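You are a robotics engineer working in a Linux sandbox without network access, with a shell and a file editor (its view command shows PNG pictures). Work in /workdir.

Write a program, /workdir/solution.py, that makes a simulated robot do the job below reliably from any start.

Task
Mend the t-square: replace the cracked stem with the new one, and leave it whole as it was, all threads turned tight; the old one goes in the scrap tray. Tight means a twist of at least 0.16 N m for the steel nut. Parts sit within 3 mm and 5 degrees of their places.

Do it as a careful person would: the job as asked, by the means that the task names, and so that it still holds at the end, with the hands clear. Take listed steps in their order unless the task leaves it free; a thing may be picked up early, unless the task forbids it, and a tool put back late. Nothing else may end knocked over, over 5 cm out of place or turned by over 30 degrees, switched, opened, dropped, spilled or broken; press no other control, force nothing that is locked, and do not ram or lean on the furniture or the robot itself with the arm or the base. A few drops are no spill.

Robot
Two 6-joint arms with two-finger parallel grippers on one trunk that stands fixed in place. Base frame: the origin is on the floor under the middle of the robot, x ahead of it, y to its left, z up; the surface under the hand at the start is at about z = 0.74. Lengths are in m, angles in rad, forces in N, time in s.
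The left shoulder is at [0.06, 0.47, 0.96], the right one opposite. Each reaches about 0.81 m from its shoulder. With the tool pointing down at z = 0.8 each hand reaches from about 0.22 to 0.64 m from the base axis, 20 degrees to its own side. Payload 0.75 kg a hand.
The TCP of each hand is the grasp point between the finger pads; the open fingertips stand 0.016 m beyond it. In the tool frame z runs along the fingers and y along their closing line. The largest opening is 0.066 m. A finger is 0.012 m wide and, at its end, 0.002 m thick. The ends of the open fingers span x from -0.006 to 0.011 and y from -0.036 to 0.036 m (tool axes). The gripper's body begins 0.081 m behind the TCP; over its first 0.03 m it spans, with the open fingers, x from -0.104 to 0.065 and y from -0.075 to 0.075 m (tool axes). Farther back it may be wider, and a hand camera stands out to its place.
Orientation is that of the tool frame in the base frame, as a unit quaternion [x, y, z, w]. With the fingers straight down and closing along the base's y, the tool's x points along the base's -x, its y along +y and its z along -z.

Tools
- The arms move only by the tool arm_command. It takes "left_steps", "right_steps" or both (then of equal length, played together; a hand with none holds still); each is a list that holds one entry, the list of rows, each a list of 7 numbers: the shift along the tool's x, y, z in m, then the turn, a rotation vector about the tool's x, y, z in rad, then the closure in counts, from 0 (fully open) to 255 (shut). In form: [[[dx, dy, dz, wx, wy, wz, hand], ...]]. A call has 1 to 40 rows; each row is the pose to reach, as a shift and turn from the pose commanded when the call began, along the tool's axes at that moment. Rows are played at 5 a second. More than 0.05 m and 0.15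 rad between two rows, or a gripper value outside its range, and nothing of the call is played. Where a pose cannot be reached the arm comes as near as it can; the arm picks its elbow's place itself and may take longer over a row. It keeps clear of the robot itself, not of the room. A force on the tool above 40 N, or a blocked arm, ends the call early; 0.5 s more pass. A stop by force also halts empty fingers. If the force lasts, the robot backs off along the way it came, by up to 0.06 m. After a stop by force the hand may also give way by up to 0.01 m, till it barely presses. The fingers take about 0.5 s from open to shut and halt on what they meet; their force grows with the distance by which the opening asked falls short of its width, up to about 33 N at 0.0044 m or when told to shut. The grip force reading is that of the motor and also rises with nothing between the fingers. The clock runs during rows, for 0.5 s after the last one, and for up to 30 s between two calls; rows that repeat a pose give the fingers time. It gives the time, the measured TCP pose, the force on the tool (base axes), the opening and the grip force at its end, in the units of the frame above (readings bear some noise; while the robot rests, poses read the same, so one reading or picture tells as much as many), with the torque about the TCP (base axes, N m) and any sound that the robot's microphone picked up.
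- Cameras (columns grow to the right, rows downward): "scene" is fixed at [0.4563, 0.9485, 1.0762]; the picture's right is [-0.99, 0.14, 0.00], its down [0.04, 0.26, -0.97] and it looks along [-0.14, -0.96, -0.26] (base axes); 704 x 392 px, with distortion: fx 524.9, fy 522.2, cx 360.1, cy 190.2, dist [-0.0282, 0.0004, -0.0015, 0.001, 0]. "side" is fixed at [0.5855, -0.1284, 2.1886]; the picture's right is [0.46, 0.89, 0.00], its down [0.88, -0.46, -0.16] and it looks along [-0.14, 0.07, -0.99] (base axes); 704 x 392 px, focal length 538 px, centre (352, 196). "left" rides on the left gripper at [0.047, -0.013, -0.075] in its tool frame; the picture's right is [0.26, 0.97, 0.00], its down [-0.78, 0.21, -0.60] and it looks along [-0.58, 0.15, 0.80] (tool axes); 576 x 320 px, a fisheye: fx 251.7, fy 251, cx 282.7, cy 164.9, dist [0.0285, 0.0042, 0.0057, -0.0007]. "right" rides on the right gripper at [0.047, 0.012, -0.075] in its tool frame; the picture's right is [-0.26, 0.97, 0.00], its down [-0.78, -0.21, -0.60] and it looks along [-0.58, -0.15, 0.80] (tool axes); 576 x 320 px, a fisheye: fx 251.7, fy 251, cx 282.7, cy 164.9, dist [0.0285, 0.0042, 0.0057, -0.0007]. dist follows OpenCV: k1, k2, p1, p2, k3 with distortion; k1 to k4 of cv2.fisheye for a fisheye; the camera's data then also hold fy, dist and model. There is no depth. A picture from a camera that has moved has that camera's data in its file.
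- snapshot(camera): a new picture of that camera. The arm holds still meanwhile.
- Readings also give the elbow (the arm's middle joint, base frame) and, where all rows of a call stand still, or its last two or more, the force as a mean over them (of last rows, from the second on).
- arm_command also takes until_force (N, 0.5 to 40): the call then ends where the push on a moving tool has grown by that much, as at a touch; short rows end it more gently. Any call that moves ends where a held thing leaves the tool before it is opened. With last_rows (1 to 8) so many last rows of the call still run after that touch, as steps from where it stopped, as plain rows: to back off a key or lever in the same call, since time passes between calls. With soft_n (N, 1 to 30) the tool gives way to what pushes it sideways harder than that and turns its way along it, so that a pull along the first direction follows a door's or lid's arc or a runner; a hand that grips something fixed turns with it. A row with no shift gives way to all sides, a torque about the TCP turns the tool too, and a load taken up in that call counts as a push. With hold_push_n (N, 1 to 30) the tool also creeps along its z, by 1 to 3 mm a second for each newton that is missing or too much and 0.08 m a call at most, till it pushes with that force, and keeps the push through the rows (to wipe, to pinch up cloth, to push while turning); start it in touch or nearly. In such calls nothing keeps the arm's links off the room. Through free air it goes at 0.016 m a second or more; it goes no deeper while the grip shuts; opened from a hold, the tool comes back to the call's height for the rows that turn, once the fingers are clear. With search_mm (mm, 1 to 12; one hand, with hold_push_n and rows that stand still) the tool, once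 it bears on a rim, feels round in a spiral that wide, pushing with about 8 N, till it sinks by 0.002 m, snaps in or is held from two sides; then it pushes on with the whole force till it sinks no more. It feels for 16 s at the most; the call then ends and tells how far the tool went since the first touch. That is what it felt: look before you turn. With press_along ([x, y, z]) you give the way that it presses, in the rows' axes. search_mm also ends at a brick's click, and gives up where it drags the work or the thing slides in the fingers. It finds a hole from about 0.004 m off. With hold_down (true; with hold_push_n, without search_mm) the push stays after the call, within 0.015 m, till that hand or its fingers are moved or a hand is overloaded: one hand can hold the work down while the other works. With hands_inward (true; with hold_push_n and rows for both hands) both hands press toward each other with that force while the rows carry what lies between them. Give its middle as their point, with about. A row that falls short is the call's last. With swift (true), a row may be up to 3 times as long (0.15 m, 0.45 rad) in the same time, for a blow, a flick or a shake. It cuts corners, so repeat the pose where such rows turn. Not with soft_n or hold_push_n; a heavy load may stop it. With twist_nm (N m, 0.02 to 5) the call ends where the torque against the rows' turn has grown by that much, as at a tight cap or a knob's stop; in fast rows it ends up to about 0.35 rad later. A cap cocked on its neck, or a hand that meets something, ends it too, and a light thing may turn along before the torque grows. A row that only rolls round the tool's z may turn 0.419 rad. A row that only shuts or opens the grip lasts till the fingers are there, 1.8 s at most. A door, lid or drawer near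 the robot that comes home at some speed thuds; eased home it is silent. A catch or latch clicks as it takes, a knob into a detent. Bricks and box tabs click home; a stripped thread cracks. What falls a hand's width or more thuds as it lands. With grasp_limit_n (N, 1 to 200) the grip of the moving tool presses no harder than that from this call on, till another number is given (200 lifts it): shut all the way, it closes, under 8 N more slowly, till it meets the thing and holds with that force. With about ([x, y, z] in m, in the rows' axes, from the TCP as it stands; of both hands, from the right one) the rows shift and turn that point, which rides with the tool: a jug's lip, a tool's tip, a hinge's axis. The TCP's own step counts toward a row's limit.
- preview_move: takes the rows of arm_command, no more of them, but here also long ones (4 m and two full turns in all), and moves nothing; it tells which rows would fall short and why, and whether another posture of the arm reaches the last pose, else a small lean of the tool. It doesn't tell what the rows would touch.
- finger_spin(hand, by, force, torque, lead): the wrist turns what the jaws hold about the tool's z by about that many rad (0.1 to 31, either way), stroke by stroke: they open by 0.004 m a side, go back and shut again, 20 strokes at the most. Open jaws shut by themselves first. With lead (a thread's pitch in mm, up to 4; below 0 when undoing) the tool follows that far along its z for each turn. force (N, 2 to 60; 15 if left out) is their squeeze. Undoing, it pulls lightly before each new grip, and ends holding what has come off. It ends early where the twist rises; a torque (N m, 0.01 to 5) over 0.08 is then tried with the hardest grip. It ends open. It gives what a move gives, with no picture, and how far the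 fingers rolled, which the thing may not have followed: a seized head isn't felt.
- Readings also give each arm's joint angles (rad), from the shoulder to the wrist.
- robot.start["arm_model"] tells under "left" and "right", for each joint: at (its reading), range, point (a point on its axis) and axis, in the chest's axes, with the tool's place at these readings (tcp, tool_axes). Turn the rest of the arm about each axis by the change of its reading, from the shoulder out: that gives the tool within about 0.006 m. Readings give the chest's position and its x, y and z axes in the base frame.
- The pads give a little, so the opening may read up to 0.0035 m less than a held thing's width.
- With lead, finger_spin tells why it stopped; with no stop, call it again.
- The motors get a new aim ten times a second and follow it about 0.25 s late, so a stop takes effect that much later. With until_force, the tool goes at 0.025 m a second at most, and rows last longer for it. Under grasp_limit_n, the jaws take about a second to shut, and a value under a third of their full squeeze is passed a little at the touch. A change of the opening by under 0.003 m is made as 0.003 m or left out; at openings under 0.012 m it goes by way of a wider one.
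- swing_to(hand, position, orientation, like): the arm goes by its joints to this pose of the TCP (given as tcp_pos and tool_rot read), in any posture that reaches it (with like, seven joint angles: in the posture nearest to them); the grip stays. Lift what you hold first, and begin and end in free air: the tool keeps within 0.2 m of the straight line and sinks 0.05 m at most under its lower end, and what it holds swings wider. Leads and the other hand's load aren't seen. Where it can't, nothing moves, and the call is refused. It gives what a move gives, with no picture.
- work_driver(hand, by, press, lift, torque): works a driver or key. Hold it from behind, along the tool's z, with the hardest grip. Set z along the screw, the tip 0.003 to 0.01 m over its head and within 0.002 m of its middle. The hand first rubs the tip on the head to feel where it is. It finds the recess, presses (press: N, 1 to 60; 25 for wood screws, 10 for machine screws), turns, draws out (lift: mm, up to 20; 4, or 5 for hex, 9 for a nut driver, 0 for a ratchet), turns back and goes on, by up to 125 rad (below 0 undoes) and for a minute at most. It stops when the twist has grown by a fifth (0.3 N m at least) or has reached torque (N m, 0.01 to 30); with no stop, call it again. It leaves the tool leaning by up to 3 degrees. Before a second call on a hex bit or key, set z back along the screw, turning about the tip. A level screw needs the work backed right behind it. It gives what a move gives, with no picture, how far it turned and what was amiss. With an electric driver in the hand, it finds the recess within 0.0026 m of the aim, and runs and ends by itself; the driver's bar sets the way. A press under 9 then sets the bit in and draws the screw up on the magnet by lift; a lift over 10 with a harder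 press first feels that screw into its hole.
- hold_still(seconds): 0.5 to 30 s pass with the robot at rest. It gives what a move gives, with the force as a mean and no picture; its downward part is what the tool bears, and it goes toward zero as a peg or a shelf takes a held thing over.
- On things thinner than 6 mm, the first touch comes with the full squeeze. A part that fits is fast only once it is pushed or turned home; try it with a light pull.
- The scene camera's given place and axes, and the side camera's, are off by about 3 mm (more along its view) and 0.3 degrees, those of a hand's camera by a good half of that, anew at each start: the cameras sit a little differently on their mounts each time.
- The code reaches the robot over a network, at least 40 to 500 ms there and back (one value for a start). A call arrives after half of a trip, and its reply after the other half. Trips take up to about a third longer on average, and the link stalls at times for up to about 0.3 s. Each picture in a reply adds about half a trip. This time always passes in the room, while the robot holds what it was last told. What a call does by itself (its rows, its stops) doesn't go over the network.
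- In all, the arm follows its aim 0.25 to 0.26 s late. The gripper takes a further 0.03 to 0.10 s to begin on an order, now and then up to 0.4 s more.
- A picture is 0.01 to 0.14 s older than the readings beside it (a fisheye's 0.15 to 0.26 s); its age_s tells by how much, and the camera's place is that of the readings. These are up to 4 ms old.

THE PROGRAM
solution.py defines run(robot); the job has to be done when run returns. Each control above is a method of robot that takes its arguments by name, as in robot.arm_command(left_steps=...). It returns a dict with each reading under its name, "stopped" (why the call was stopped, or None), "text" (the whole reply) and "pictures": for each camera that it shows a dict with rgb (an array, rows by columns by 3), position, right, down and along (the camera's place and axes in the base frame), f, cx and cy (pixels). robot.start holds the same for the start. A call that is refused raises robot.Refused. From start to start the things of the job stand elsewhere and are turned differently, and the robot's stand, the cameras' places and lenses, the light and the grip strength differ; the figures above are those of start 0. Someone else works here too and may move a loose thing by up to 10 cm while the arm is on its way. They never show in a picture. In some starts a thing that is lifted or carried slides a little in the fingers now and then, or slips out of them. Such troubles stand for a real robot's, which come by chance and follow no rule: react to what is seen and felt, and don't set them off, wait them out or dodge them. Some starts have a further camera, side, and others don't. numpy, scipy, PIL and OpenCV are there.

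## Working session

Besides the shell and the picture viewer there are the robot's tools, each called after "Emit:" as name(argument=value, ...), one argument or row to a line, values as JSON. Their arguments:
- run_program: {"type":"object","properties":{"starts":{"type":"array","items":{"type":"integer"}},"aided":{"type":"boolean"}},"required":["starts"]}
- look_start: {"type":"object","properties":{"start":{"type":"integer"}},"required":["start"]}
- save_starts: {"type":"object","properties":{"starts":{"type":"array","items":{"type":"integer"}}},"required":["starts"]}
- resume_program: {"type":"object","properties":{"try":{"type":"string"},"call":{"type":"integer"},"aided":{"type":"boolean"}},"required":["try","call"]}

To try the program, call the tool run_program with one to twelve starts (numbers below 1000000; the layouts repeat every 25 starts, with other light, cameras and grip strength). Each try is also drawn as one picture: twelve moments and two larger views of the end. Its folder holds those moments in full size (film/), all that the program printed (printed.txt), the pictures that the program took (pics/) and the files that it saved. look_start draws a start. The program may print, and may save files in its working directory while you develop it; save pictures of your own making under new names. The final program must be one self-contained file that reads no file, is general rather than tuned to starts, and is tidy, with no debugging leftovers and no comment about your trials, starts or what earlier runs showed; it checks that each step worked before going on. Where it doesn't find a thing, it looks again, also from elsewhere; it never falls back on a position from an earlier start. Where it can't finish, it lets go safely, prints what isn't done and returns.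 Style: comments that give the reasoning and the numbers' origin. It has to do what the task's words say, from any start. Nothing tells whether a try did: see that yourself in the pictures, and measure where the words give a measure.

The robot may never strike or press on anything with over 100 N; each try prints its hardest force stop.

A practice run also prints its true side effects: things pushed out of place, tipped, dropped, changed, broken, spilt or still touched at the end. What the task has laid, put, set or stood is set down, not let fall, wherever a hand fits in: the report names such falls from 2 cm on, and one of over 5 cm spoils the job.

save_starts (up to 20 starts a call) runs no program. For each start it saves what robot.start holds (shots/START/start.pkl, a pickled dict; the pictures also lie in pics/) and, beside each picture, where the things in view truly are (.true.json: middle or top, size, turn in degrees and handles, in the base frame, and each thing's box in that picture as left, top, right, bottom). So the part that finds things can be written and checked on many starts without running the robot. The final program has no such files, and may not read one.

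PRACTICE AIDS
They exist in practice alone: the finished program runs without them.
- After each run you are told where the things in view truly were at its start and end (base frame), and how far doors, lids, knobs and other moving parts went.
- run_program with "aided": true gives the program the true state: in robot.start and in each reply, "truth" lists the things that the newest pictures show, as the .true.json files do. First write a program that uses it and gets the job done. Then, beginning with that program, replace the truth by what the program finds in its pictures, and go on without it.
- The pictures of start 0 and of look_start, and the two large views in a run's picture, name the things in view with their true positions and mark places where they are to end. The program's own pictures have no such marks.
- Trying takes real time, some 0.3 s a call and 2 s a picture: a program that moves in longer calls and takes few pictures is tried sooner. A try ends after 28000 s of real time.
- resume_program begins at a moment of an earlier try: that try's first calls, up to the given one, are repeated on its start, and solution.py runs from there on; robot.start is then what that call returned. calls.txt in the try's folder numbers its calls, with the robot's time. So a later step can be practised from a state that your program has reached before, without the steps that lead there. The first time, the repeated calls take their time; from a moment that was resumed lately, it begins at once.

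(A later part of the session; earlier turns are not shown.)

```bash
cd /workdir && cat parts/40_arm* && cat show.py raw.py harness.py && ls runs/038*
```

```text
# ---------------------------------------------------------------- the arms

class Setback(Exception):
    """A step did not go as it should; the text says how. It is looked at anew and tried again."""


MOVING = [0, 1, 3, 4, 5, 6]  # the third of the seven joints read is fixed
BIG, WRIST = slice(0, 3), slice(3, 6)
MIDDLING = np.array([0.0, 0.5, 1.4, 0.0, 1.25, 0.0])  # a posture at half reach, hand down
OPENING = 0.066
# The fingertips and the front of the gripper's body, in tool axes.
HAND_CORNERS = [(0, 0, TIP)] + [(x, y, -0.081) for x in (-0.104, 0.065) for y in (-0.075, 0.075)]
STROKE = 5.8  # the last joint has a range of 6.1 rad


def downward(yaw):
    """Fingers straight down, the side away from the camera (the tool's -x) facing `yaw`."""
    return turn(UP * yaw) @ np.diag([-1.0, 1.0, -1.0])


def heading(T):
    return np.arctan2(-T[1, 0], -T[0, 0])


def raised(T, height):
    return pose(UP * height) @ T


class Chain:
    """The arm's kinematics, from the axes that the robot gives at the start."""

    def __init__(self, model, chest):
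        self.zero = np.array(model["at"])[MOVING]
        self.low, self.high = np.array(model["range"])[MOVING].T
        self.low[4] = 0.2  # a straight wrist would have to whirl round to follow a line
        self.points = np.array(model["point"])[MOVING] + chest
        self.axes = unit(np.array(model["axis"])[MOVING])
        self.tool = pose(np.array(model["tcp"]) + chest,
                         Rotation.from_matrix(np.array(model["tool_axes"]).T).as_matrix())
        self.shoulder = self.points[1]
        self.roll_sense = float(np.sign(self.axes[5] @ self.tool[:3, 2]))

    def forward(self, q, jacobian=False):
        T, lines = np.eye(4), []
        for point, axis, R in zip(self.points, self.axes, turn(self.axes * (q - self.zero)[:, None])):
            lines.append((apply(T, point), T[:3, :3] @ axis))
            T = T @ about(point, R)
        T = T @ self.tool
        if not jacobian:
            return T
        points, axes = np.array(lines).transpose(1, 0, 2)
        return T, np.c_[np.cross(axes, T[:3, 3] - points), axes].T

    def solve(self, target, q):
        """Joint angles for a pose, near q; None if the arm does not get there."""
        q = np.array(q, float)
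        for _ in range(40):
            T, J = self.forward(q, True)
            miss = gap(T, target)
            if np.abs(miss).max() < 1e-6:
                return q
            step = np.linalg.solve(J.T @ J + 1e-7 * np.eye(6), J.T @ miss)
            q += step * min(1, 0.4 / np.abs(step).max())
            q[2] = max(q[2], self.low[2] + 0.02)  # the elbow stays up
        return None

    def allows(self, q, margin=0.04):
        return q is not None and (q > self.low + margin).all() and (q < self.high - margin).all()


def gap(a, b):
    """Shift and turn, in base axes, from pose a to pose b."""
    return np.r_[b[:3, 3] - a[:3, 3], turn_of(b[:3, :3] @ a[:3, :3].T)]


def shifted(T, step):
    step = np.r_[step, np.zeros(6)][:6]
    return pose(T[:3, 3] + step[:3], turn(step[3:]) @ T[:3, :3])


class Arm:
    """One arm, commanded in true poses of its TCP.

    Three things stand between a command and the fingertips. The joints hang below their command
    by a `sag`. Friction lets the big ones trail it by a further `play`, against the way they go;
    the light wrist joints only scatter by about 3 mrad. Both are learnt from every free move and
    added to the commands. And each joint reads off by an `offset` of up to some degrees, which is
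    kept up to date from the hand camera's pictures.
    """

    SCATTER = 3e-3

    def __init__(self, robot, side):
        self.robot, self.side = robot, side
        self.chain = Chain(robot.start["arm_model"][side], np.array(robot.start["chest position"]))
        self.offset = np.zeros(6)
        # For each joint a small Kalman filter over sag and play, begun with typical values in mrad.
        self.lag = np.c_[np.zeros(6), [2.5, 11, 6, 0, 0, 0]] * 1e-3
        self.lag_covariance = np.array([np.diag([10, play]) ** 2 for play in (1.5, 4, 3, 0, 0, 0)]) * 1e-6
        self.closure = 0.0
        self.take(robot.start)
        self.command = self.q.copy()
        self.eased = False  # the big joints are commanded to where they are
        self.mount = None  # the tool's pose in its camera's axes

    @property
    def sag(self):
        return self.lag[:, 0]

    def take(self, reply):
        """Notes a reply's readings. The TCP reads finer than the joints, so it refines them."""
        self.reply, side = reply, self.side
        q = np.array(reply[side + "_joint angles"])[MOVING]
        T, J = self.chain.forward(q, True)
        self.read = pose(reply[side + "_tcp_pos"], T[:3, :3])
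        J = J[:3]
        self.q = q + J.T @ np.linalg.solve(J @ J.T + 0.02 * np.eye(3), self.read[:3, 3] - T[:3, 3])
        self.rest = self.read[:3, 3] - self.chain.forward(self.q)[:3, 3]
        self.opening = reply[side + "_gripper_width"]

    def bearing(self, T):
        out = T[:2, 3] - self.chain.shoulder[:2]
        return np.arctan2(out[1], out[0])

    def true_pose(self, q):
        """Where the TCP truly is at these readings, and the Jacobian there."""
        T, J = self.chain.forward(q + self.offset, True)
        return shifted(T, self.rest), J

    @property
    def tool(self):
        return self.true_pose(self.q)[0]

    @property
    def aim(self):
        """The joints' angles without the wrist's scatter."""
        return np.r_[self.q[BIG], (self.command - self.sag)[WRIST]]

    def joints_at(self, T):
        """Joint angles for a true pose, the wrist within half a turn; None if out of reach."""
        chain, q = self.chain, MIDDLING.copy()
        q[0] = chain.zero[0] + wrap(self.bearing(T) - self.bearing(chain.tool)) * chain.axes[0, 2]
        q[5] = yaw_of(inverse(chain.forward(q)) @ T) * chain.roll_sense
        q = chain.solve(shifted(T, -self.rest), q)
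        if q is not None:
            q -= self.offset
            q[5] = wrap(q[5])
        return q if chain.allows(q) else None

    def reaches(self, T, spare=0.0):
        """Whether the TCP gets to T, and by `spare` farther out, with some bend of the wrist to spare."""
        out = turn(UP * self.bearing(T))[:, 0]
        postures = (self.joints_at(shifted(T, out * way)) for way in {spare, 0.0})
        return all(q is not None and q[4] > self.chain.low[4] + 0.1 for q in postures)

    def line(self, q, goal, speed):
        """Joint angles, one for each row, along a straight line from q to the joints `goal`."""
        a, b = self.chain.forward(q), self.chain.forward(goal)
        # The wrist cannot pass its stop, so the turn about the vertical follows the joints.
        axes = self.chain.axes
        spin = (goal[0] - q[0]) * np.sign(axes[0, 2]) + (goal[5] - q[5]) * np.sign(axes[5, 2])
        spin += wrap(yaw_of(b @ inverse(a)) - spin)
        rest = turn_of(turn(-UP * spin) @ b[:3, :3] @ a[:3, :3].T)
        count = int(np.ceil(max(np.linalg.norm(b[:3, 3] - a[:3, 3]) / (0.2 * speed),
                                (abs(spin) + np.linalg.norm(rest)) / 0.11, 1)))
        path = [q]
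        for share in np.arange(1, count + 1) / count:
            T = pose(a[:3, 3] + share * (b[:3, 3] - a[:3, 3]),
                     turn(UP * spin * share) @ turn(rest * share) @ a[:3, :3])
            path.append(self.chain.solve(T, path[-1]))
            if not self.chain.allows(path[-1], 0.0):
                return self.arc(q, goal, speed)
        return path[1:]

    def arc(self, q, goal, speed):
        """The joints' own way, for where the straight line would pass one of their stops.

        Where the fingertips or the hand's body would dip on it, the shoulder makes up for that.
        """
        def lowest(joints):
            return apply(self.chain.forward(joints), HAND_CORNERS)[:, 2].min()

        travel = np.abs(goal - q)
        path = np.linspace(q, goal, 2 + int(max(0.7 * travel[BIG].sum() / (0.2 * speed), travel.sum() / 0.09)))
        for joints, floor in zip(path, np.linspace(lowest(q), lowest(goal), len(path))):
            joints[1] += max(floor - lowest(joints), 0) / self.chain.forward(joints, True)[1][2, 1]
        return list(path[1:])

    def play_rows(self, rows, **options):
        """False if a stop that was asked for ended the rows; any other stop is a setback."""
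        self.take(self.robot.arm_command(**{self.side + "_steps": [rows]}, **options))
        self.closure, stopped = rows[-1][6], self.reply["stopped"]
        if not stopped and "out of reach" not in self.reply["text"]:
            return True
        # The robot has changed the command by itself; the sag has to be learnt anew.
        self.command, self.eased = self.q + self.sag, False
        self.lag_covariance[:, 0, 0] += 0.01**2
        if not options:
            raise Setback(f"the {self.side} arm did not get there ({stopped or 'out of reach'})")
        return False

    def send(self, commands):
        """Plays joint commands as rows."""
        while commands:
            origin = inverse(self.chain.forward(self.command))
            steps = [step_of(origin @ self.chain.forward(c)) for c in commands[:40]]
            # Rows turn from the call's first pose, so a call ends before half a turn is reached.
            count = min([k for k, step in enumerate(steps) if np.linalg.norm(step[3:]) > 2.8] + [len(steps)])
            self.play_rows([[*map(float, step), self.closure] for step in steps[:count]])
            self.command, commands = commands[count - 1].copy(), commands[count:]

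    def follow(self, path, free=True):
        """Moves the joints along a path, each pushed through its play; `free` if nothing is touched."""
        commands, start, last, way = [self.command], self.aim, self.aim, np.zeros(6)
        for q in path:
            moving = np.abs(q - last) > 4e-4
            way, last = np.where(moving, np.sign(q - last), way), np.where(moving, q, last)
            # The whole play would overshoot half of the time; a little less only falls short.
            commands.append(np.where(moving, q + self.sag + 0.9 * way * self.lag[:, 1], commands[-1]))
        self.send(commands[1:] + commands[-1:])
        self.eased &= not way[BIG].any()
        self.learn(way, np.abs(last - start), free)

    def learn(self, way, travel, free):
        """Updates sag and play by where the joints have come to rest, each having gone its `way`."""
        for joint, (lag, P) in enumerate(zip(self.lag, self.lag_covariance)):
            big = joint < 3
            # Both change with the posture: by about 1.5 and 0.2 % of the joints' travel.
            change = np.array([0.015, 0.002]) * travel[BIG].max() if big else np.array([0.004 * travel.max(), 0])
            P += np.diag(change**2 + [1e-3**2, 0])
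            if free and (way[joint] or not big):
                H = np.array([1, way[joint]])
                gain = P @ H / (H @ P @ H + self.SCATTER**2)
                # A miss of more than 20 mrad comes from a touch rather than from the joint.
                lag += gain * np.clip(self.command[joint] - self.q[joint] - H @ lag, -0.02, 0.02)
                lag[1] = np.clip(lag[1], 0, 0.025)
                P -= np.outer(gain, H @ P)

    @property
    def easy(self):
        """The command under which the big joints neither press, nor spring back, nor creep."""
        return self.command if self.eased else np.r_[(self.q + self.sag)[BIG], self.command[WRIST]]

    def ease(self):
        before = self.q
        self.send([self.easy] * 2)
        self.eased, moved = True, self.q - before
        self.learn(np.sign(moved) * (np.abs(moved) > 1.5e-3), np.zeros(6), True)

    def go(self, *poses, speed=0.15, free=True):
        """Straight lines through true poses."""
        path, q = [], self.aim
        for T in poses:
            goal = self.joints_at(T)
            if goal is None:
                raise Setback(f"the {self.side} arm cannot reach {np.round(T[:3, 3], 3)}")
            path += self.line(q, goal, speed)
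            q = goal
        self.follow(path, free)

    def rise(self, height, speed):
        """Straight up from where the hand is; this works with the wrist wound to its end, too."""
        T, J = self.chain.forward(self.aim, True)
        goal = self.chain.solve(raised(T, height), self.aim)
        if not self.chain.allows(goal, 0.0):  # then the shoulder alone has to do
            goal = self.aim + np.eye(6)[1] * height / J[2, 1]
        self.follow(self.line(self.aim, goal, speed))

    def miss(self, T, point):
        """How far the aim is from putting a point of the tool where T has it, and the Jacobian."""
        aimed, J = self.true_pose(self.aim)
        J[:3] += np.cross(J[3:].T, aimed[:3, :3] @ point).T
        return gap(aimed @ pose(point), T @ pose(point)), J

    def settle(self, T, height=1.5 * MM, lean=0.8 * DEG, point=(0, 0, 0)):
        """Brings a point of the tool where T has it: to within `height`, and exactly across."""
        for tries in range(10):
            miss, J = self.miss(T, point)
            slack = 1 + tries / 9
            # The big joints stick and jump by millimetres, so as few of them are moved as will do.
            for joints, axes in (([3, 4, 5], [0, 1, 5]), ([1, 3, 4, 5], [0, 1, 2, 5]), (range(6), range(6))):
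                step = np.zeros(6)
                step[joints] = np.linalg.solve(J[np.ix_(axes, joints)], miss[axes])
                rest = miss - J @ step
                if abs(rest[2]) < slack * height and np.linalg.norm(rest[3:5]) < slack * lean:
                    break
            if not step[BIG].any() and not self.eased:
                self.ease()  # they may give a little at this, which the wrist then makes up for
            elif step[BIG].any() or np.abs(step).max() > slack * 2e-3:
                count = int(np.abs(step).max() / 0.03) + 1
                self.follow([self.aim + step * (k + 1) / count for k in range(count)])
            else:
                break

    def feel_down(self, T, point, depth, stir=0.0):
        """Lowers a point of the tool through where T has it, and `depth` farther.

        Only the shoulder lowers, so the point runs on a known arc however that joint sticks,
        and the wrist is set for the arc to pass through the place. With `stir`, the wrist then
        circles that wide around it.
        """
        miss, J = self.miss(T, point)
        joints, axes = [1, 3, 4, 5], [0, 1, 2, 5]
        solve = np.zeros((6, 4))
        solve[joints] = np.linalg.inv(J[np.ix_(axes, joints)])
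        start, contact = self.aim, self.aim + solve @ miss[axes]
        last = max(contact[1] - depth / J[2, 1], start[1] + 1e-3)
        path = []
        for k, shoulder in enumerate(np.linspace(start[1], last, 24 if stir else 8)):
            radius, phase = stir * min(1, (k + 1) / 14), k * np.pi / 3.5
            path.append(contact + solve @ [radius * np.cos(phase), radius * np.sin(phase), 0,
                                           radius / 0.1 * np.sin(0.4 * phase)])
            path[-1][1] = shoulder
        path.append(np.r_[contact[0], last, contact[2:]])
        self.follow(path, free=False)

    def roll(self, angle, rate=0.4, **options):
        """Turns the last joint alone: by `angle` about the tool's z, `rate` rad a row."""
        count = max(1, int(np.ceil(abs(angle) / rate)))
        rows = [[0, 0, 0, 0, 0, float(angle * k / count), self.closure] for k in range(1, count + 1)]
        if not self.play_rows(rows, **options):
            return False
        self.command[5] += angle * self.chain.roll_sense
        self.lag_covariance[WRIST, 0, 0] += (0.004 * wrap(angle)) ** 2
        return True

    def wind(self, to):
        """Rolls the tool to an angle, counted about its z from the middle of the wrist's range."""
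        if abs(to - self.rolled) > 0.05:
            self.roll(to - self.rolled)

    @property
    def upright(self):
        return self.tool[2, 2] < -np.cos(4 * DEG)

    @property
    def rolled(self):
        return self.q[5] * self.chain.roll_sense

    def jaws(self, opening, press=0.0):
        """Opens or shuts the fingers to a width, the arm standing still.

        The big joints are eased first, or the hand would press on what it takes and spring back
        from what it lets go. Afterwards the command sinks by `press`; the soft joints make
        about 1 N of each mm.
        """
        easy = self.easy
        last = easy - np.linalg.solve(self.chain.forward(easy, True)[1], np.r_[UP * press, 0, 0, 0])
        origin = inverse(self.chain.forward(self.command))
        closure = float(np.clip(255 * (1 - opening / OPENING), 0, 255))
        self.play_rows([[*map(float, step_of(origin @ self.chain.forward(q))), hand]
                        for q, hand in ((easy, self.closure), (easy, closure), (last, closure))])
        self.command, self.eased = last, not press
from dev import *
K=keeps(sys.argv[1]); s=float(sys.argv[2]); ns=[int(x) for x in sys.argv[3:]]
ns=[min(K,key=lambda k:abs(k-n)) for n in ns]
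cv2.imwrite('v/a.png',tile([label(shown(K[n],s),n) for n in ns],3 if s<=1 else 2))
from dev import *
d=sorted(glob.glob(f'/workdir/runs/{sys.argv[1]}*'))[0]; s=float(sys.argv[2])
log=pickle.load(open(d+'/log.pkl','rb')); ns=[n for n,a,k,r in log if a=='snapshot']
pics=sorted(p for p in glob.glob(d+'/pics/*.png') if not p.split('/')[-1].startswith('000'))
ims=[]
for n in map(int,sys.argv[3:]):
    k=int(np.argmin(np.abs(np.array(ns)-n))); ims.append(label(cv2.resize(gam(cv2.imread(pics[k])[...,::-1],.7),None,fx=s,fy=s,interpolation=cv2.INTER_CUBIC),ns[k]))
cv2.imwrite('v/a.png',tile(ims,3 if s<=1 else 2))


# ======== development harness (not part of the final program)
import pickle,io,base64,zlib
LOG=[]
class Spy:
    def __init__(s,robot,n=0): s.r=robot; s.start=robot.start; s.Refused=robot.Refused; s.n=n; s.last=robot.start; s.seen=robot.start.get('truth',[])
    def __getattr__(s,name):
        def call(**kw):
            r=getattr(s.r,name)(**kw); s.n+=1; s.last=r
            if r.get('truth'): s.seen=r['truth']
            for l in extra(r):
                if l and not l.startswith(QUIET): note('TEXT',name,l[:200])
            LOG.append((s.n,name,kw,r)); return r
        return call
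SPY=None
QUIET=('taken',)
def tr(*names):
    return [(t['name'][:9],t['centre'],t['yaw'],t['tilt']) for t in SPY.seen if t['name'] in names and 'centre' in t]
def extra(r):
    return [l for l in r['text'].split('\n') if not any(l.startswith(k) for k in ('left_','right_','chest','time','left joints','right joints'))]
def note(*a): print(f'[{SPY.n}]',*a,file=open('notes.txt','a'))
def rep(arm,tag,frame=None):
    r=arm.reply; T=arm.tool if frame is None else inverse(frame)@arm.tool
    note(f'{tag} t={r["time"]} tcp',np.round(T[:3,3]*1e3,1),'tilt',np.round(T[:2,2]/DEG,1),'j6 %.2f'%arm.q[5],'w',arm.opening,'F',r.get(arm.side+'_mean force',r[arm.side+'_force']),'Mz',r[arm.side+'_ft_torque'][2],'g',r[arm.side+'_grasp_force'],r['stopped'] or '',extra(r) or '')
class P(pickle.Pickler):
    def persistent_id(s,o):
        if o is SPY: return 'SPY'
        if isinstance(o,type) and globals().get(o.__name__) is o and o.__module__==P.__module__: return o.__name__
        if isinstance(o,Shape):
            for k,v in globals().items():
                if v is o: return k
class U(pickle.Unpickler):
    def persistent_load(s,k): return globals()[k]
def checkpoint(job,name):
    b=io.BytesIO(); P(b,protocol=2).dump((SPY.n,job)); open(f'cp_{name}.pkl','wb').write(b.getvalue()); note('checkpoint',name)
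KEEP=[]
def keep(V,name,f):
    KEEP.append((SPY.n,name,V.rgb.astype(np.uint8) if not KEEP or KEEP[-1][0]!=SPY.n else KEEP[-1][2],{k:v for k,v in V.__dict__.items() if k not in('rgb','log','arm','hidden')},V.arm.mount,V.arm.opening,f.T,(f.edges.pixels,f.found) if f.count else None))
RESUME=None
def run(robot):
    global SPY
    np.set_printoptions(precision=2,suppress=True,linewidth=200)
    SPY=Spy(robot); pickle.dump({k:v for k,v in robot.start.items() if k!='pictures'},open('start.pkl','wb'))
    try:
        if RESUME:
            SPY.n,job=U(io.BytesIO(zlib.decompress(base64.b64decode(RESUME)))).load()
        else: job=Job(SPY)
        job.work()
    except Exception as e:
        import traceback; note(traceback.format_exc()); print('FAILED',SPY.n,repr(e))
    finally: pickle.dump([(n,a,k,{x:y for x,y in r.items() if x!='pictures'}) for n,a,k,r in LOG],open('log.pkl','wb')); pickle.dump(KEEP,open('keep.pkl','wb'))
runs/038_start136:
calls.txt
cp_s0.pkl
cp_s1.pkl
cp_s2.pkl
cp_s3.pkl
cp_s4.pkl
cp_s5.pkl
cp_s6.pkl
film
film.png
keep.pkl
log.pkl
notes.txt
pics
printed.txt
solution.py
start.pkl

runs/038_start137:
calls.txt
cp_s0.pkl
cp_s1.pkl
cp_s2.pkl
cp_s3.pkl
cp_s4.pkl
cp_s5.pkl
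cp_s6.pkl
cp_s7.pkl
cp_s8.pkl
film
film.png
keep.pkl
log.pkl
notes.txt
pics
printed.txt
solution.py
start.pkl

runs/038_start140:
calls.txt
cp_s0.pkl
cp_s1.pkl
cp_s2.pkl
cp_s3.pkl
cp_s4.pkl
cp_s5.pkl
cp_s6.pkl
cp_s7.pkl
cp_s8.pkl
film
film.png
keep.pkl
log.pkl
notes.txt
pics
printed.txt
solution.py
start.pkl

runs/038_start141:
calls.txt
cp_s0.pkl
cp_s1.pkl
cp_s2.pkl
cp_s3.pkl
cp_s4.pkl
cp_s5.pkl
cp_s6.pkl
cp_s7.pkl
cp_s8.pkl
film
film.png
keep.pkl
log.pkl
notes.txt
pics
printed.txt
solution.py
start.pkl

runs/038_start144:
calls.txt
cp_s0.pkl
cp_s1.pkl
cp_s2.pkl
cp_s3.pkl
cp_s4.pkl
cp_s5.pkl
cp_s6.pkl
cp_s7.pkl
cp_s8.pkl
film
film.png
keep.pkl
log.pkl
notes.txt
pics
printed.txt
solution.py
start.pkl

runs/038_start145:
calls.txt
cp_s0.pkl
cp_s1.pkl
cp_s2.pkl
cp_s3.pkl
cp_s4.pkl
cp_s5.pkl
cp_s6.pkl
cp_s7.pkl
cp_s8.pkl
film
film.png
keep.pkl
log.pkl
notes.txt
pics
printed.txt
solution.py
start.pkl

runs/038_start146:
calls.txt
cp_s0.pkl
cp_s1.pkl
cp_s2.pkl
cp_s3.pkl
cp_s4.pkl
cp_s5.pkl
cp_s6.pkl
cp_s7.pkl
cp_s8.pkl
film
film.png
keep.pkl
log.pkl
notes.txt
pics
printed.txt
solution.py
start.pkl

runs/038_start147:
calls.txt
cp_s0.pkl
cp_s1.pkl
cp_s2.pkl
cp_s3.pkl
cp_s4.pkl
cp_s5.pkl
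cp_s6.pkl
cp_s7.pkl
cp_s8.pkl
film
film.png
keep.pkl
log.pkl
notes.txt
pics
printed.txt
solution.py
start.pkl

runs/038_start148:
calls.txt
cp_s0.pkl
cp_s1.pkl
cp_s2.pkl
cp_s3.pkl
cp_s4.pkl
cp_s5.pkl
cp_s6.pkl
cp_s7.pkl
cp_s8.pkl
film
film.png
keep.pkl
log.pkl
notes.txt
pics
printed.txt
solution.py
start.pkl

runs/038_start149:
calls.txt
cp_s0.pkl
cp_s1.pkl
cp_s2.pkl
cp_s3.pkl
cp_s4.pkl
cp_s5.pkl
cp_s6.pkl
cp_s7.pkl
cp_s8.pkl
film
film.png
keep.pkl
log.pkl
notes.txt
pics
printed.txt
solution.py
start.pkl

runs/038_start163:
calls.txt
cp_s0.pkl
cp_s1.pkl
cp_s2.pkl
cp_s3.pkl
cp_s4.pkl
film
film.png
keep.pkl
log.pkl
notes.txt
pics
printed.txt
solution.py
start.pkl

runs/038_start167:
calls.txt
cp_s0.pkl
cp_s1.pkl
cp_s2.pkl
cp_s3.pkl
cp_s4.pkl
cp_s5.pkl
cp_s6.pkl
cp_s7.pkl
cp_s8.pkl
film
film.png
keep.pkl
log.pkl
notes.txt
pics
printed.txt
solution.py
start.pkl
```

```bash
cd /workdir && cat parts/30_fit*
```

```text
# ---------------------------------------------------------------- fitting shapes to pictures

class Edges:
    """Edge points in camera axes, with their pixels, normals and the colour step to expect."""

    def __init__(self, view, points, tangents, contrast=None, any_hue=False):
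        self.view, self.points, self.tangents = view, points, tangents
        self.contrast, self.any_hue = contrast, any_hue
        self.pixels = view.project(points)
        self.along = unit(view.project(points + 1e-5 * tangents) - self.pixels)
        self.normal = np.c_[-self.along[:, 1], self.along[:, 0]]

    def only(self, keep):
        contrast = None if self.contrast is None else self.contrast[keep]
        return Edges(self.view, self.points[keep], self.tangents[keep], contrast, self.any_hue)

    def jacobian(self):
        """Pixels that each point moves along its normal for a small step in camera axes."""
        moved = [self.view.project(self.points + 1e-6 * e) - self.pixels for e in np.eye(3)]
        shift = np.stack([(m * self.normal).sum(1) for m in moved], 1) / 1e-6
        return np.c_[shift, np.cross(self.points, shift)]

    def profiles(self, image, offsets):
        """The picture across each edge, averaged over 3 pixels along it against the grain."""
        grid = self.pixels[:, None] + offsets[None, :, None] * self.normal[:, None]
        return sum(self.view.sample(image, grid + k * self.along[:, None]) for k in (-1, 0, 1)) / 3

    def answer(self, before, after):
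        """How well steps in log colour (point x offset x channel) agree with the expected one, 0 to 1.

        Shadows change brightness but not hue, so hue counts three times as much. Where no
        step is given, any will do that stands out of the grain.
        """
        def stretched(c):
            grey = c.mean(-1, keepdims=True)
            return grey + (c - grey) * (0 if self.any_hue else 3)
        want, got = stretched(self.contrast)[:, None], stretched(after - before)
        size = np.linalg.norm(want, axis=-1)
        along = (want * got).sum(-1) / (size + 1e-9)
        stray = np.sqrt(np.maximum((got**2).sum(-1) - along**2, 0))
        grain = 0.02 + 4 * np.exp(-(before + after).mean(-1) / 2)  # about 4 grey levels
        strength = np.where(size > 0, along - 0.6 * stray, np.linalg.norm(after - before, axis=-1) - grain)
        return np.tanh(np.maximum(strength, 0) / (0.15 + 0.25 * size))

    def table(self, reach):
        """Agreement at whole-pixel offsets from -reach to reach along each normal."""
        values = self.profiles(self.view.log, np.arange(-reach - 1, reach + 2.0))
        return self.answer(values[:, :-2], values[:, 2:])

    def locate(self, reach):
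        """Offset and agreement of the best edge near each point, to a fraction of a pixel."""
        offsets = np.arange(-reach - 1, reach + 1.01, 0.5)
        values = self.profiles(self.view.rgb, offsets) + 6
        step = values[:, 4:] - values[:, :-4]
        agreement = self.answer(np.log(values[:, :-4]), np.log(values[:, 4:]))
        # The logarithm would pull the edge to its dark side, so the peak is taken on grey levels.
        step = step / values.mean(1, keepdims=True)
        slope = np.where(self.contrast.any(1)[:, None], (step * unit(self.contrast)[:, None]).sum(-1),
                         np.linalg.norm(step, axis=-1))
        peak = np.zeros(slope.shape, bool)
        peak[:, 1:-1] = (slope[:, 1:-1] >= slope[:, :-2]) & (slope[:, 1:-1] > slope[:, 2:])
        offsets = offsets[2:-2]
        merit = peak * agreement * np.exp(-0.5 * (offsets / reach) ** 2)
        rows, k = np.arange(len(slope)), np.clip(merit.argmax(1), 1, len(offsets) - 2)
        a, b, c = slope[rows, k - 1], slope[rows, k], slope[rows, k + 1]
        fraction = np.clip((a - c) / (2 * (a - 2 * b + c) - 1e-9), -0.5, 0.5)
        return offsets[k] + 0.5 * fraction, (peak * agreement)[rows, k]


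def visible_edges(view, shape, T, others=(), hidden=None):
    """The rim points of a shape that the camera sees and that part two different colours."""
    edges = Edges(view, apply(T, shape.points), shape.tangents @ T[:3, :3].T)
    keep = view.inside(edges.pixels) & (edges.points[:, 2] > 0.01)
    if hidden is not None:
        keep &= view.sample(hidden, edges.pixels[None])[0] == 0
    edges, owner = edges.only(keep), shape.owner[keep]
    distance = np.linalg.norm(edges.points, axis=1)
    colours, own, covered = [], False, False
    for offset in (-1.2, 1.2, -0.15, 0.15):
        rays = view.rays(edges.pixels + offset * edges.normal)
        depth, colour, which = shape.hit(T, rays)
        colour[np.isinf(depth)] = LOG_COLOUR["mat"]
        for other, place in others:
            other_depth, other_colour, _ = other.hit(place, rays)
            nearer = other_depth < depth
            depth[nearer], colour[nearer], which[nearer] = other_depth[nearer], other_colour[nearer], -1
        colours.append(colour)
        if abs(offset) < 1:
            own, covered = own | (which == owner), covered | (which != owner) & (depth < distance - MM)
    edges.contrast = colours[1] - colours[0]
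    close = colours[3] - colours[2]
    # The fold between two faces of one material may be lit either way, so it is left out.
    keep = own & ~covered & close.any(1) & (np.abs(np.abs(close) + SIDE_SHADE).max(1) > 0.001)
    # Glossy parts mirror the room and holes show what lies below: either may be the lighter side.
    shiny = np.array([prism.material in ("steel", "collar", "strip", "hole") for prism in shape.prisms])[owner]
    edges.contrast[shiny] = 0
    keep &= shiny | (np.linalg.norm(close, axis=1) > 0.1) & ((unit(close) * unit(edges.contrast)).sum(1) > 0.8)
    keep &= np.abs((unit(edges.points) * edges.tangents).sum(1)) < 0.97
    return edges.only(keep)


class Fit:
    """A pose in camera axes with its covariance, and how well the picture bears it out."""

    def __init__(self, T, expected, covariance=None):
        self.T, self.expected, self.covariance = T, expected, covariance
        self.count = self.share = self.missing = self.support = 0
        self.endwise = self.weakest = self.evidence = self.merit = 0

    def judge(self, edges, found):
        lit = edges.profiles(edges.view.rgb, np.array([-2.0, 2.0])).mean(2).max(1) > 25
        self.count, self.share, self.missing = int(found.sum()), found.mean(), (lit & ~found).mean()
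        # In the hand's shadow an edge may drown in the grain; there a miss counts only a third.
        weight = np.where(found | lit, 1, 1 / 3)
        self.support = self.count / weight.sum()
        # Only ends and holes show a slide along a long thing: those that 2 mm move by a pixel.
        motion = np.abs(edges.jacobian() @ carry_over(self.T)[:, :2]) * 2 * MM
        ends = weight[:, None] * np.minimum(motion, 1)
        borne_out = (ends[found].sum(0) + 1) / (ends.sum(0) + 1.5)  # the place in its own x, and in y
        self.endwise, self.weakest = borne_out[0], borne_out.min()
        self.evidence = (weight + 2 * ends[:, 0]) @ np.where(found, 1, -0.5)
        self.edges, self.found, self.lit = edges, found, lit  # DEV
        return self


def search(edges, covariance):
    """The step within the prior that brings most points onto edges: a shrinking random search."""
    J, rng = edges.jacobian(), np.random.default_rng(0)
    root = np.linalg.cholesky(covariance + 1e-14 * np.eye(6))
    motion = J @ root
    reach = int(np.clip(3 * np.percentile(np.linalg.norm(motion, axis=1), 80), 4, 70))
    table = edges.table(reach)
    rows = np.arange(len(J))
    samples = np.vstack([np.zeros(6), 1.2 * rng.standard_normal((6000, 6))])
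    blur = reach / 9
    while True:
        width = 2 * int(blur) + 1
        wide = cv2.blur(maximum_filter1d(table, width, axis=1), (width, 1))
        wide = np.pad(wide - 0.8 * wide.mean(1, keepdims=True), ((0, 0), (1, 1)))
        index = np.clip(np.rint(samples @ motion.T).astype(int) + reach + 1, 0, 2 * reach + 2)
        score = wide[rows, index].mean(1) - 0.002 * (samples**2).sum(1)
        best = samples[np.argsort(-score)[:40]]
        if blur < 0.6:
            return root @ best[0]
        # Scatter anew around the best, by as much as moves the points about one blur width.
        local = np.linalg.inv(motion.T @ motion / len(J) / (0.6 * blur) ** 2 + 4 * np.eye(6))
        scatter = rng.standard_normal((2000, 6)) @ np.linalg.cholesky(local).T
        samples = np.vstack([best, np.repeat(best, 50, 0) + scatter])
        blur *= 0.7


def fit(edges_at, guess, covariance, least=12):
    """Fits a pose to a picture. `edges_at(T)` gives the edges to expect at a pose."""
    edges, prior = edges_at(guess), np.linalg.inv(covariance + 1e-14 * np.eye(6))
    expected = len(edges.points)
    if expected < least:
        return Fit(guess, expected)
    T = nudge(search(edges.only(slice(None, None, 1 + expected // 400)), covariance)) @ guess
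    for reach in (4, 3, 2, 2):
        edges = edges_at(T)
        if len(edges.points) < least:
            return Fit(T, expected)
        offset, agreement = edges.locate(reach)
        J, step, error = edges.jacobian(), np.zeros(6), step_of(T @ inverse(guess))
        for _ in range(5):
            miss = offset - J @ step
            # Neighbouring points err together, so each counts as good to a whole pixel only.
            weight = agreement**2 / (1 + (miss / (0.3 * reach)) ** 2) ** 2
            information = J.T @ (weight[:, None] * J)
            step = np.linalg.solve(information + prior, J.T @ (weight * offset) - prior @ error)
        T = nudge(step) @ T
    found = (agreement > 0.3) & (np.abs(offset - J @ step) < 1.0)
    return Fit(T, expected, np.linalg.inv(information + prior)).judge(edges, found)


def fit_long(edges_at, guess, covariance):
    """Long edges fit however far a thing is slid along its x, so if its ends do not, it is slid."""
    first = fit(edges_at, guess, covariance)
    if first.support < 0.4 or first.endwise > 0.6:
        return first
    along = carry_over(first.T)[:, 0] * 4 * MM
    fits = [fit(edges_at, T @ pose((way * MM, 0, 0)), covariance + np.outer(along, along))
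            for T, way in zip([guess, first.T] * 4, (-30, -20, -10, 0, 0, 10, 20, 30))]
    best = max(fits, key=lambda found: found.evidence)
    # Eight more tries have more chances to fit by luck, so the best has to be clearly better.
    better = best.evidence > first.evidence + 15 + 0.1 * first.expected
    return best if better and best.endwise > 0.5 and best.support > 0.6 else first


def finger_points(points, side, opening):
    return (np.array(points, float) * MM + [0, opening / 2, 0]) * [1, side, 1]


def finger_edges(view, tool, opening):
    """The fingers' outline: dark inside, lighter outside, whatever lies behind it."""
    points, tangents, within = [], [], []
    for side in (1, -1):
        for a, b, inner, count in FINGER_LINES:
            a, b, inner = finger_points([a, b, inner], side, opening)
            points += list(np.linspace(a, b, count))
            tangents += [unit(b - a)] * count
            within += [inner] * count
    edges = Edges(view, apply(tool, points), np.array(tangents) @ tool[:3, :3].T, any_hue=True)
    outward = np.sign(((edges.pixels - view.project(apply(tool, within))) * edges.normal).sum(1))
    edges.contrast = outward[:, None] * np.ones(3)
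    return edges.only(view.inside(edges.pixels, 8))


def finger_mask(view, tool, opening):
    mask = np.zeros((view.height, view.width), np.uint8)
    for side in (1, -1):
        for hull in FINGER_HULLS:
            corners = apply(tool, finger_points(hull, side, opening))
            # Straight edges bend in a fisheye, so points between the corners are added.
            cloud = np.vstack([(1 - t) * corners[:, None] + t * corners for t in (0, 0.25, 0.5)])
            outline = cv2.convexHull(view.project(cloud.reshape(-1, 3)).astype(np.int32))
            cv2.fillConvexPoly(mask, outline, 1)
    return cv2.dilate(mask, np.ones((9, 9), np.uint8)).astype(np.float32)


class Group(Shape):
    """Several shapes that lie together, each at its own pose."""

    def __init__(self, members):
        self.prisms, self.planes, points, tangents, owner = [], [], [], [], []
        for shape, T in members:
            owner.append(shape.owner + len(self.prisms))
            self.prisms += shape.prisms
            for normal, offset in shape.planes:
                normal = normal @ T[:3, :3].T
                self.planes.append((normal, offset + normal @ T[:3, 3]))
            points.append(apply(T, shape.points))
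            tangents.append(shape.tangents @ T[:3, :3].T)
        self.points, self.tangents = np.vstack(points), np.vstack(tangents)
        self.owner = np.concatenate(owner)
```

```bash
cd /workdir && cut -c1-190 runs/038_start163/notes.txt | awk -F'[][]' '$2>=255 && $2<=330' | head -70; python3 raw.py 038_start163 1 264 275 280 284 311 316
```

```text
[255] look scrap tray 0.67 e0.83 72/115  [-1.48 -0.99  1.79] [-0.06  0.11 -0.15] off [ 0.37 -0.47  0.64 -1.61 -0.15  0.98]
[255] look setting jig 0.71 e0.71 191/276  [-0.27  1.38  0.01] [-0.14  0.32 -0.17] off [ 0.31 -0.17  0.12 -1.75  0.41  0.93]
[257] look setting jig 0.62 e0.68 71/114  [-0.32  0.36 -0.73] [-0.06  0.1   0.04] off [ 0.25  0.01 -0.04 -1.78  0.5   0.91]
[257] see clamp strip 0.93 0.89 0.04 e0.93 82 [-0.27  0.05 -0.19] [0.6  0.29 0.01]
[258] set down t=367.8 tcp [-0.5  3.6 21. ] tilt [-0.5 -1.1] j6 0.81 w 0.0227 F [-1.9, 2.7, 14.0] Mz -0.05 g 25.6  
[261] look setting jig 0.68 e0.79 80/119  [ 0.32 -0.11  0.28] [-0.05 -0.1  -0.09] off [ 0.24  0.   -0.09 -1.64  0.52  0.72]
[261] see clamp strip 0.93 0.87 0.03 e0.92 107 [-2.49 -0.97  1.41] [ 0.05 -0.13 -0.13]
[261] checkpoint s3
[264] look setting jig 0.88 e0.70 437/498  [ 1.98 -1.52 -1.03] [ 0.03 -0.05  0.53] off [ 0.52  0.07 -0.01 -1.71  0.23  1.63]
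[264] see cracked stem 0.94 0.93 0.05 e0.77 289 [ 1.16 -0.07  0.1 ] [0.03 0.   0.01]
[266] look setting jig 0.79 e0.65 121/155  [-0.59  0.2   0.39] [ 0.11  0.01 -0.08] off [ 0.49 -0.11  0.27 -1.78  0.08  1.52]
[266] see cracked stem 0.91 0.89 0.08 e0.68 270 [-0.49 -0.01 -0.01] [ 0.02 -0.05 -0.07]
[270] at cracked stem t=384.4 tcp [51.2  0.3 15.4] tilt [7.8 0.1] j6 -0.82 w 0.0588 F [1.7, -1.9, 0.0] Mz 0.02 g 0.1  
[273] look setting jig 0.85 e0.80 123/140  [ 0.99 -0.21 -0.05] [-0.09  0.13 -0.02] off [ 0.58  0.14 -0.22 -1.82  0.47  1.65]
[273] see cracked stem 0.91 0.91 0.09 e0.74 259 [-0.3   0.08  0.21] [-0.07 -0.33  0.03]
[275] look scrap tray 1.00 e0.94 41/40  [-0.59 -2.01  0.82] [0.11 0.4  0.13] off [ 0.44 -0.13  0.03 -1.78  0.07  1.6 ]
[275] see cracked stem 0.83 0.82 0.17 e0.74 241 [-0.03 -0.02  0.18] [0.25 0.07 0.01]
[277] look scrap tray 1.00 e0.95 55/53  [ 1.64 -0.39  0.42] [ 0.06 -0.07 -0.08] off [ 0.38 -0.27  0.12 -1.62  0.17  1.41]
[277] see cracked stem 0.81 0.80 0.18 e0.77 231 [-0.13 -0.01 -0.04] [ 0.11 -0.01 -0.  ]
[279] look scrap tray 1.00 e0.95 54/54  [-0.04 -0.37  0.2 ] [-0.01 -0.01  0.  ] off [ 0.39 -0.35  0.2  -1.63  0.18  1.43]
[279] see cracked stem 0.84 0.83 0.15 e0.79 245 [-0.06  0.01  0.01] [-0.03  0.02 -0.  ]
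[283] look scrap tray 0.99 e0.98 81/81  [ 1.02  0.98 -0.27] [ 0.05  0.4  -0.2 ] off [ 0.47 -0.54  0.57 -1.73 -0.38  1.6 ]
[283] see cracked stem 0.80 0.79 0.20 e0.59 227 [ 2.03  0.18 -0.19] [ 0.01 -0.23  0.05]
[283] checkpoint s4
[288] look spare stem board 0.79 e0.47 356/453  [-1.    2.17 -0.42] [ 0.2  -0.1  -0.14] off [-0.3   0.27 -0.62  0.97  0.82 -1.  ]
[288] see new stem 0.83 0.83 0.17 e0.62 298 [ 0.46 -0.01  0.24] [ 0.03  0.01 -0.  ]
[290] look spare stem board 0.78 e0.68 76/102  [1.61 0.14 0.71] [-0.02  0.05 -0.08] off [-0.06 -0.15 -0.06  0.55  0.74 -0.29]
[290] see new stem 0.86 0.85 0.14 e0.66 294 [ 1.19 -0.08  0.63] [ 0.03  0.09 -0.  ]
[292] at new stem t=417.4 tcp [252.8  -0.1  14.1] tilt [-14.   -0.4] j6 1.27 w 0.0592 F [-1.9, -1.2, -1.0] Mz -0.01 g 0.0  
[295] see new stem 0.83 0.83 0.17 e0.60 268 [-1.24  1.45  1.73] [ 0.21  0.27 -0.33]
[297] see new stem 0.77 0.77 0.23 e0.66 238 [-0.03 -0.49 -9.22] [-0.79 -2.01  0.1 ]
[299] see new stem 0.85 0.85 0.15 e0.75 258 [0.46 0.81 0.89] [ 1.43 -0.59  0.23]
[301] see new stem 0.84 0.84 0.16 e0.71 262 [-0.1  -0.46  0.33] [ 0.16 -0.04  0.06]
[303] see new stem 0.87 0.87 0.13 e0.73 277 [-0.08  0.02  0.13] [ 0.08  0.02 -0.13]
[311] look setting jig 0.60 e0.54 91/149  [ 0.47 -2.15 -2.14] [-0.24  0.79  0.2 ] off [ 0.92 -0.1   0.09 -2.32  0.3   2.64]
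[311] see new stem 0.90 0.89 0.10 e0.69 263 [0.04 0.19 0.29] [-0.01  0.06 -0.25]
[313] look setting jig 0.84 e0.86 108/131  [-0.35  1.18 -0.38] [-0.21 -0.27 -0.35] off [ 0.67  0.02 -0.03 -1.88  0.32  1.89]
[313] see new stem 0.92 0.92 0.08 e0.72 270 [ 0.09  0.02 -0.15] [ 0.15 -0.02 -0.  ]
[313]    over studs [1.28 0.95 8.73] [-0.23 -0.54 -0.66] [-4.8, 3.6, 0.6]
[317] look setting jig 0.76 e0.77 109/143  [-0.05  0.08 -0.07] [-0.06 -0.02  0.02] off [ 0.64  0.05 -0.07 -1.82  0.36  1.86]
[317] see new stem 0.92 0.92 0.08 e0.77 272 [-0.16  0.07 -0.18] [ 0.31  0.01 -0.02]
[317]    over studs [-1.31 -0.15  4.87] [ 0.19  0.05 -0.24] [0.1, 0.3, 0.5]
[319] look setting jig 0.74 e0.73 107/146  [-0.23  0.18 -0.05] [ 0.01  0.04 -0.03] off [ 0.62  0.06 -0.1  -1.85  0.4   1.82]
[319] see new stem 0.88 0.88 0.12 e0.72 258 [-0.15  0.02  3.81] [-0.07  4.24 -0.03]
[319]    over studs [-0.91  0.51  3.99] [ 0.32  3.92 -0.34] [-1.5, 2.2, 3.4]
[321] look setting jig 0.74 e0.73 108/145  [ 0.02 -0.   -0.1 ] [-0.01  0.01 -0.05] off [ 0.62  0.09 -0.14 -1.84  0.43  1.77]
[321] see new stem 0.91 0.91 0.09 e0.72 260 [-0.09  0.05  1.95] [ 0.07  2.16 -0.03]
[321]    over studs [1.45 0.81 3.9 ] [ 0.41  5.63 -0.01] [-1.4, 0.1, -0.8]
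[323] look setting jig 0.83 e0.83 114/135  [0.2  0.   0.12] [-0.02 -0.04  0.03] off [ 0.62  0.11 -0.19 -1.8   0.45  1.78]
[323] see new stem 0.85 0.85 0.15 e0.66 244 [-0.04  0.01 -0.29] [ 0.14 -0.17  0.  ]
[323]    over studs [ 0.22 -0.9  11.9 ] [ 0.16  5.75 -0.17] [1.5, -0.5, -3.0]
[328] look setting jig 0.85 e0.85 114/140  [-0.12  0.03  0.06] [ 0.07  0.01 -0.01] off [ 0.62  0.05 -0.09 -1.85  0.37  1.75]
[328] see new stem 0.90 0.90 0.10 e0.65 256 [ 0.07 -0.04  0.38] [-0.12  0.2   0.01]
[328]    over studs [-0.33  0.49  4.97] [ 0.27 -0.04 -0.07] [3.2, -3.4, -1.3]
[330] look setting jig 0.83 e0.83 123/150  [-0.01  0.09  0.14] [ 0.02 -0.03  0.07] off [ 0.62  0.   -0.02 -1.85  0.3   1.8 ]
[330] see new stem 0.89 0.89 0.11 e0.68 247 [-0.1   0.06  1.55] [ 0.36  1.92 -0.06]
[330]    over studs [0.68 0.63 3.45] [0.66 1.66 0.15] [-2.5, 1.8, 3.0]
```

View /workdir/v/a.png

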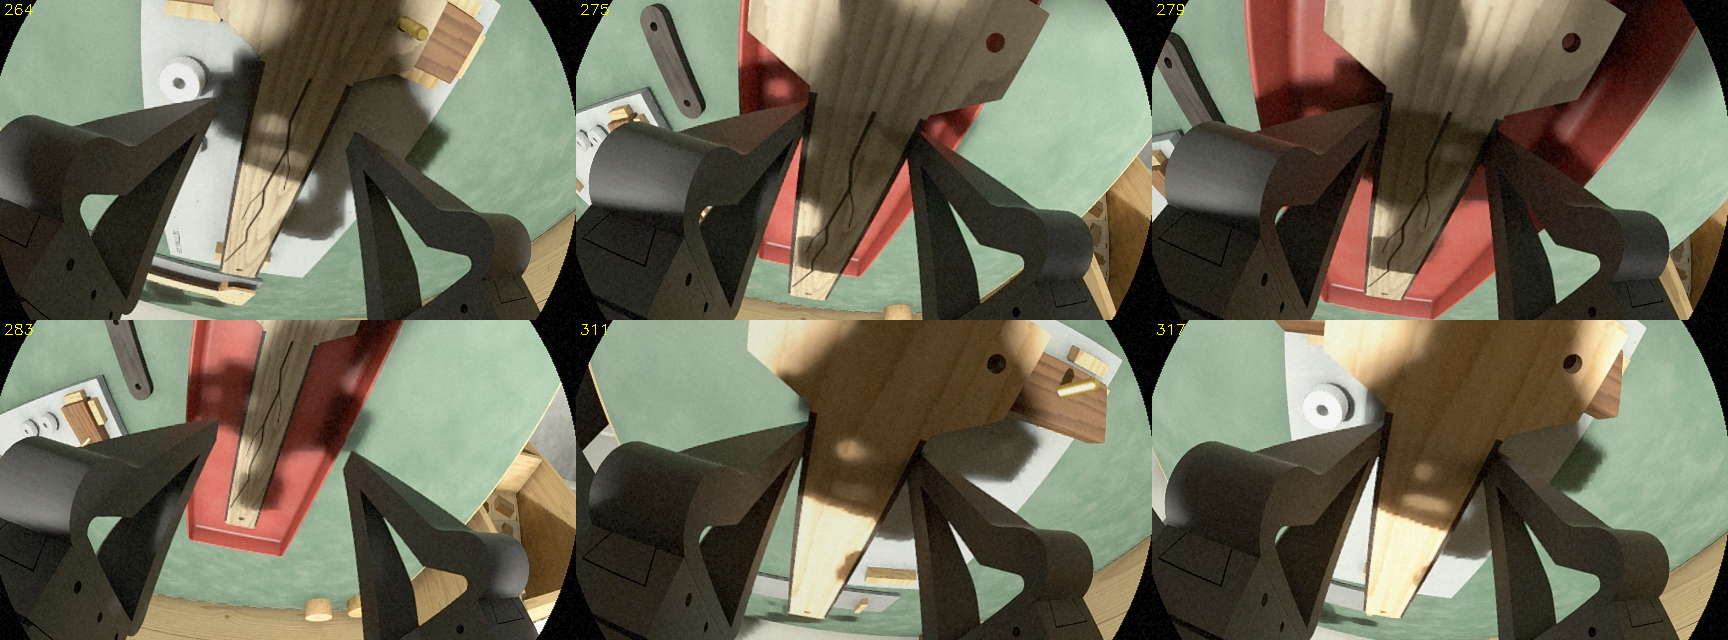

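```bash
cd /workdir && python3 raw.py 038_start163 1.5 266 273 283 311; cat runs/038_start163/printed.txt | tail -30 | cut -c1-200
```

```text
setback: the new stem did not go over the studs
setback: the new stem is not down on its seat
setback: the new stem did not go over the studs
setback: the new stem did not go over the studs
setback: the setting jig is not where it was
setback: the setting jig is not where it was
setback: the setting jig is not where it was
setback: the left arm did not get there (stopped in row 8 (left hand): the force on the tool passed its limit at 41 N (the readings are from after the stop); the commanded pose is now the measured one
not done: fit the new stem; fit the clamp strip; screw the first nut tight; screw the second nut tight
```

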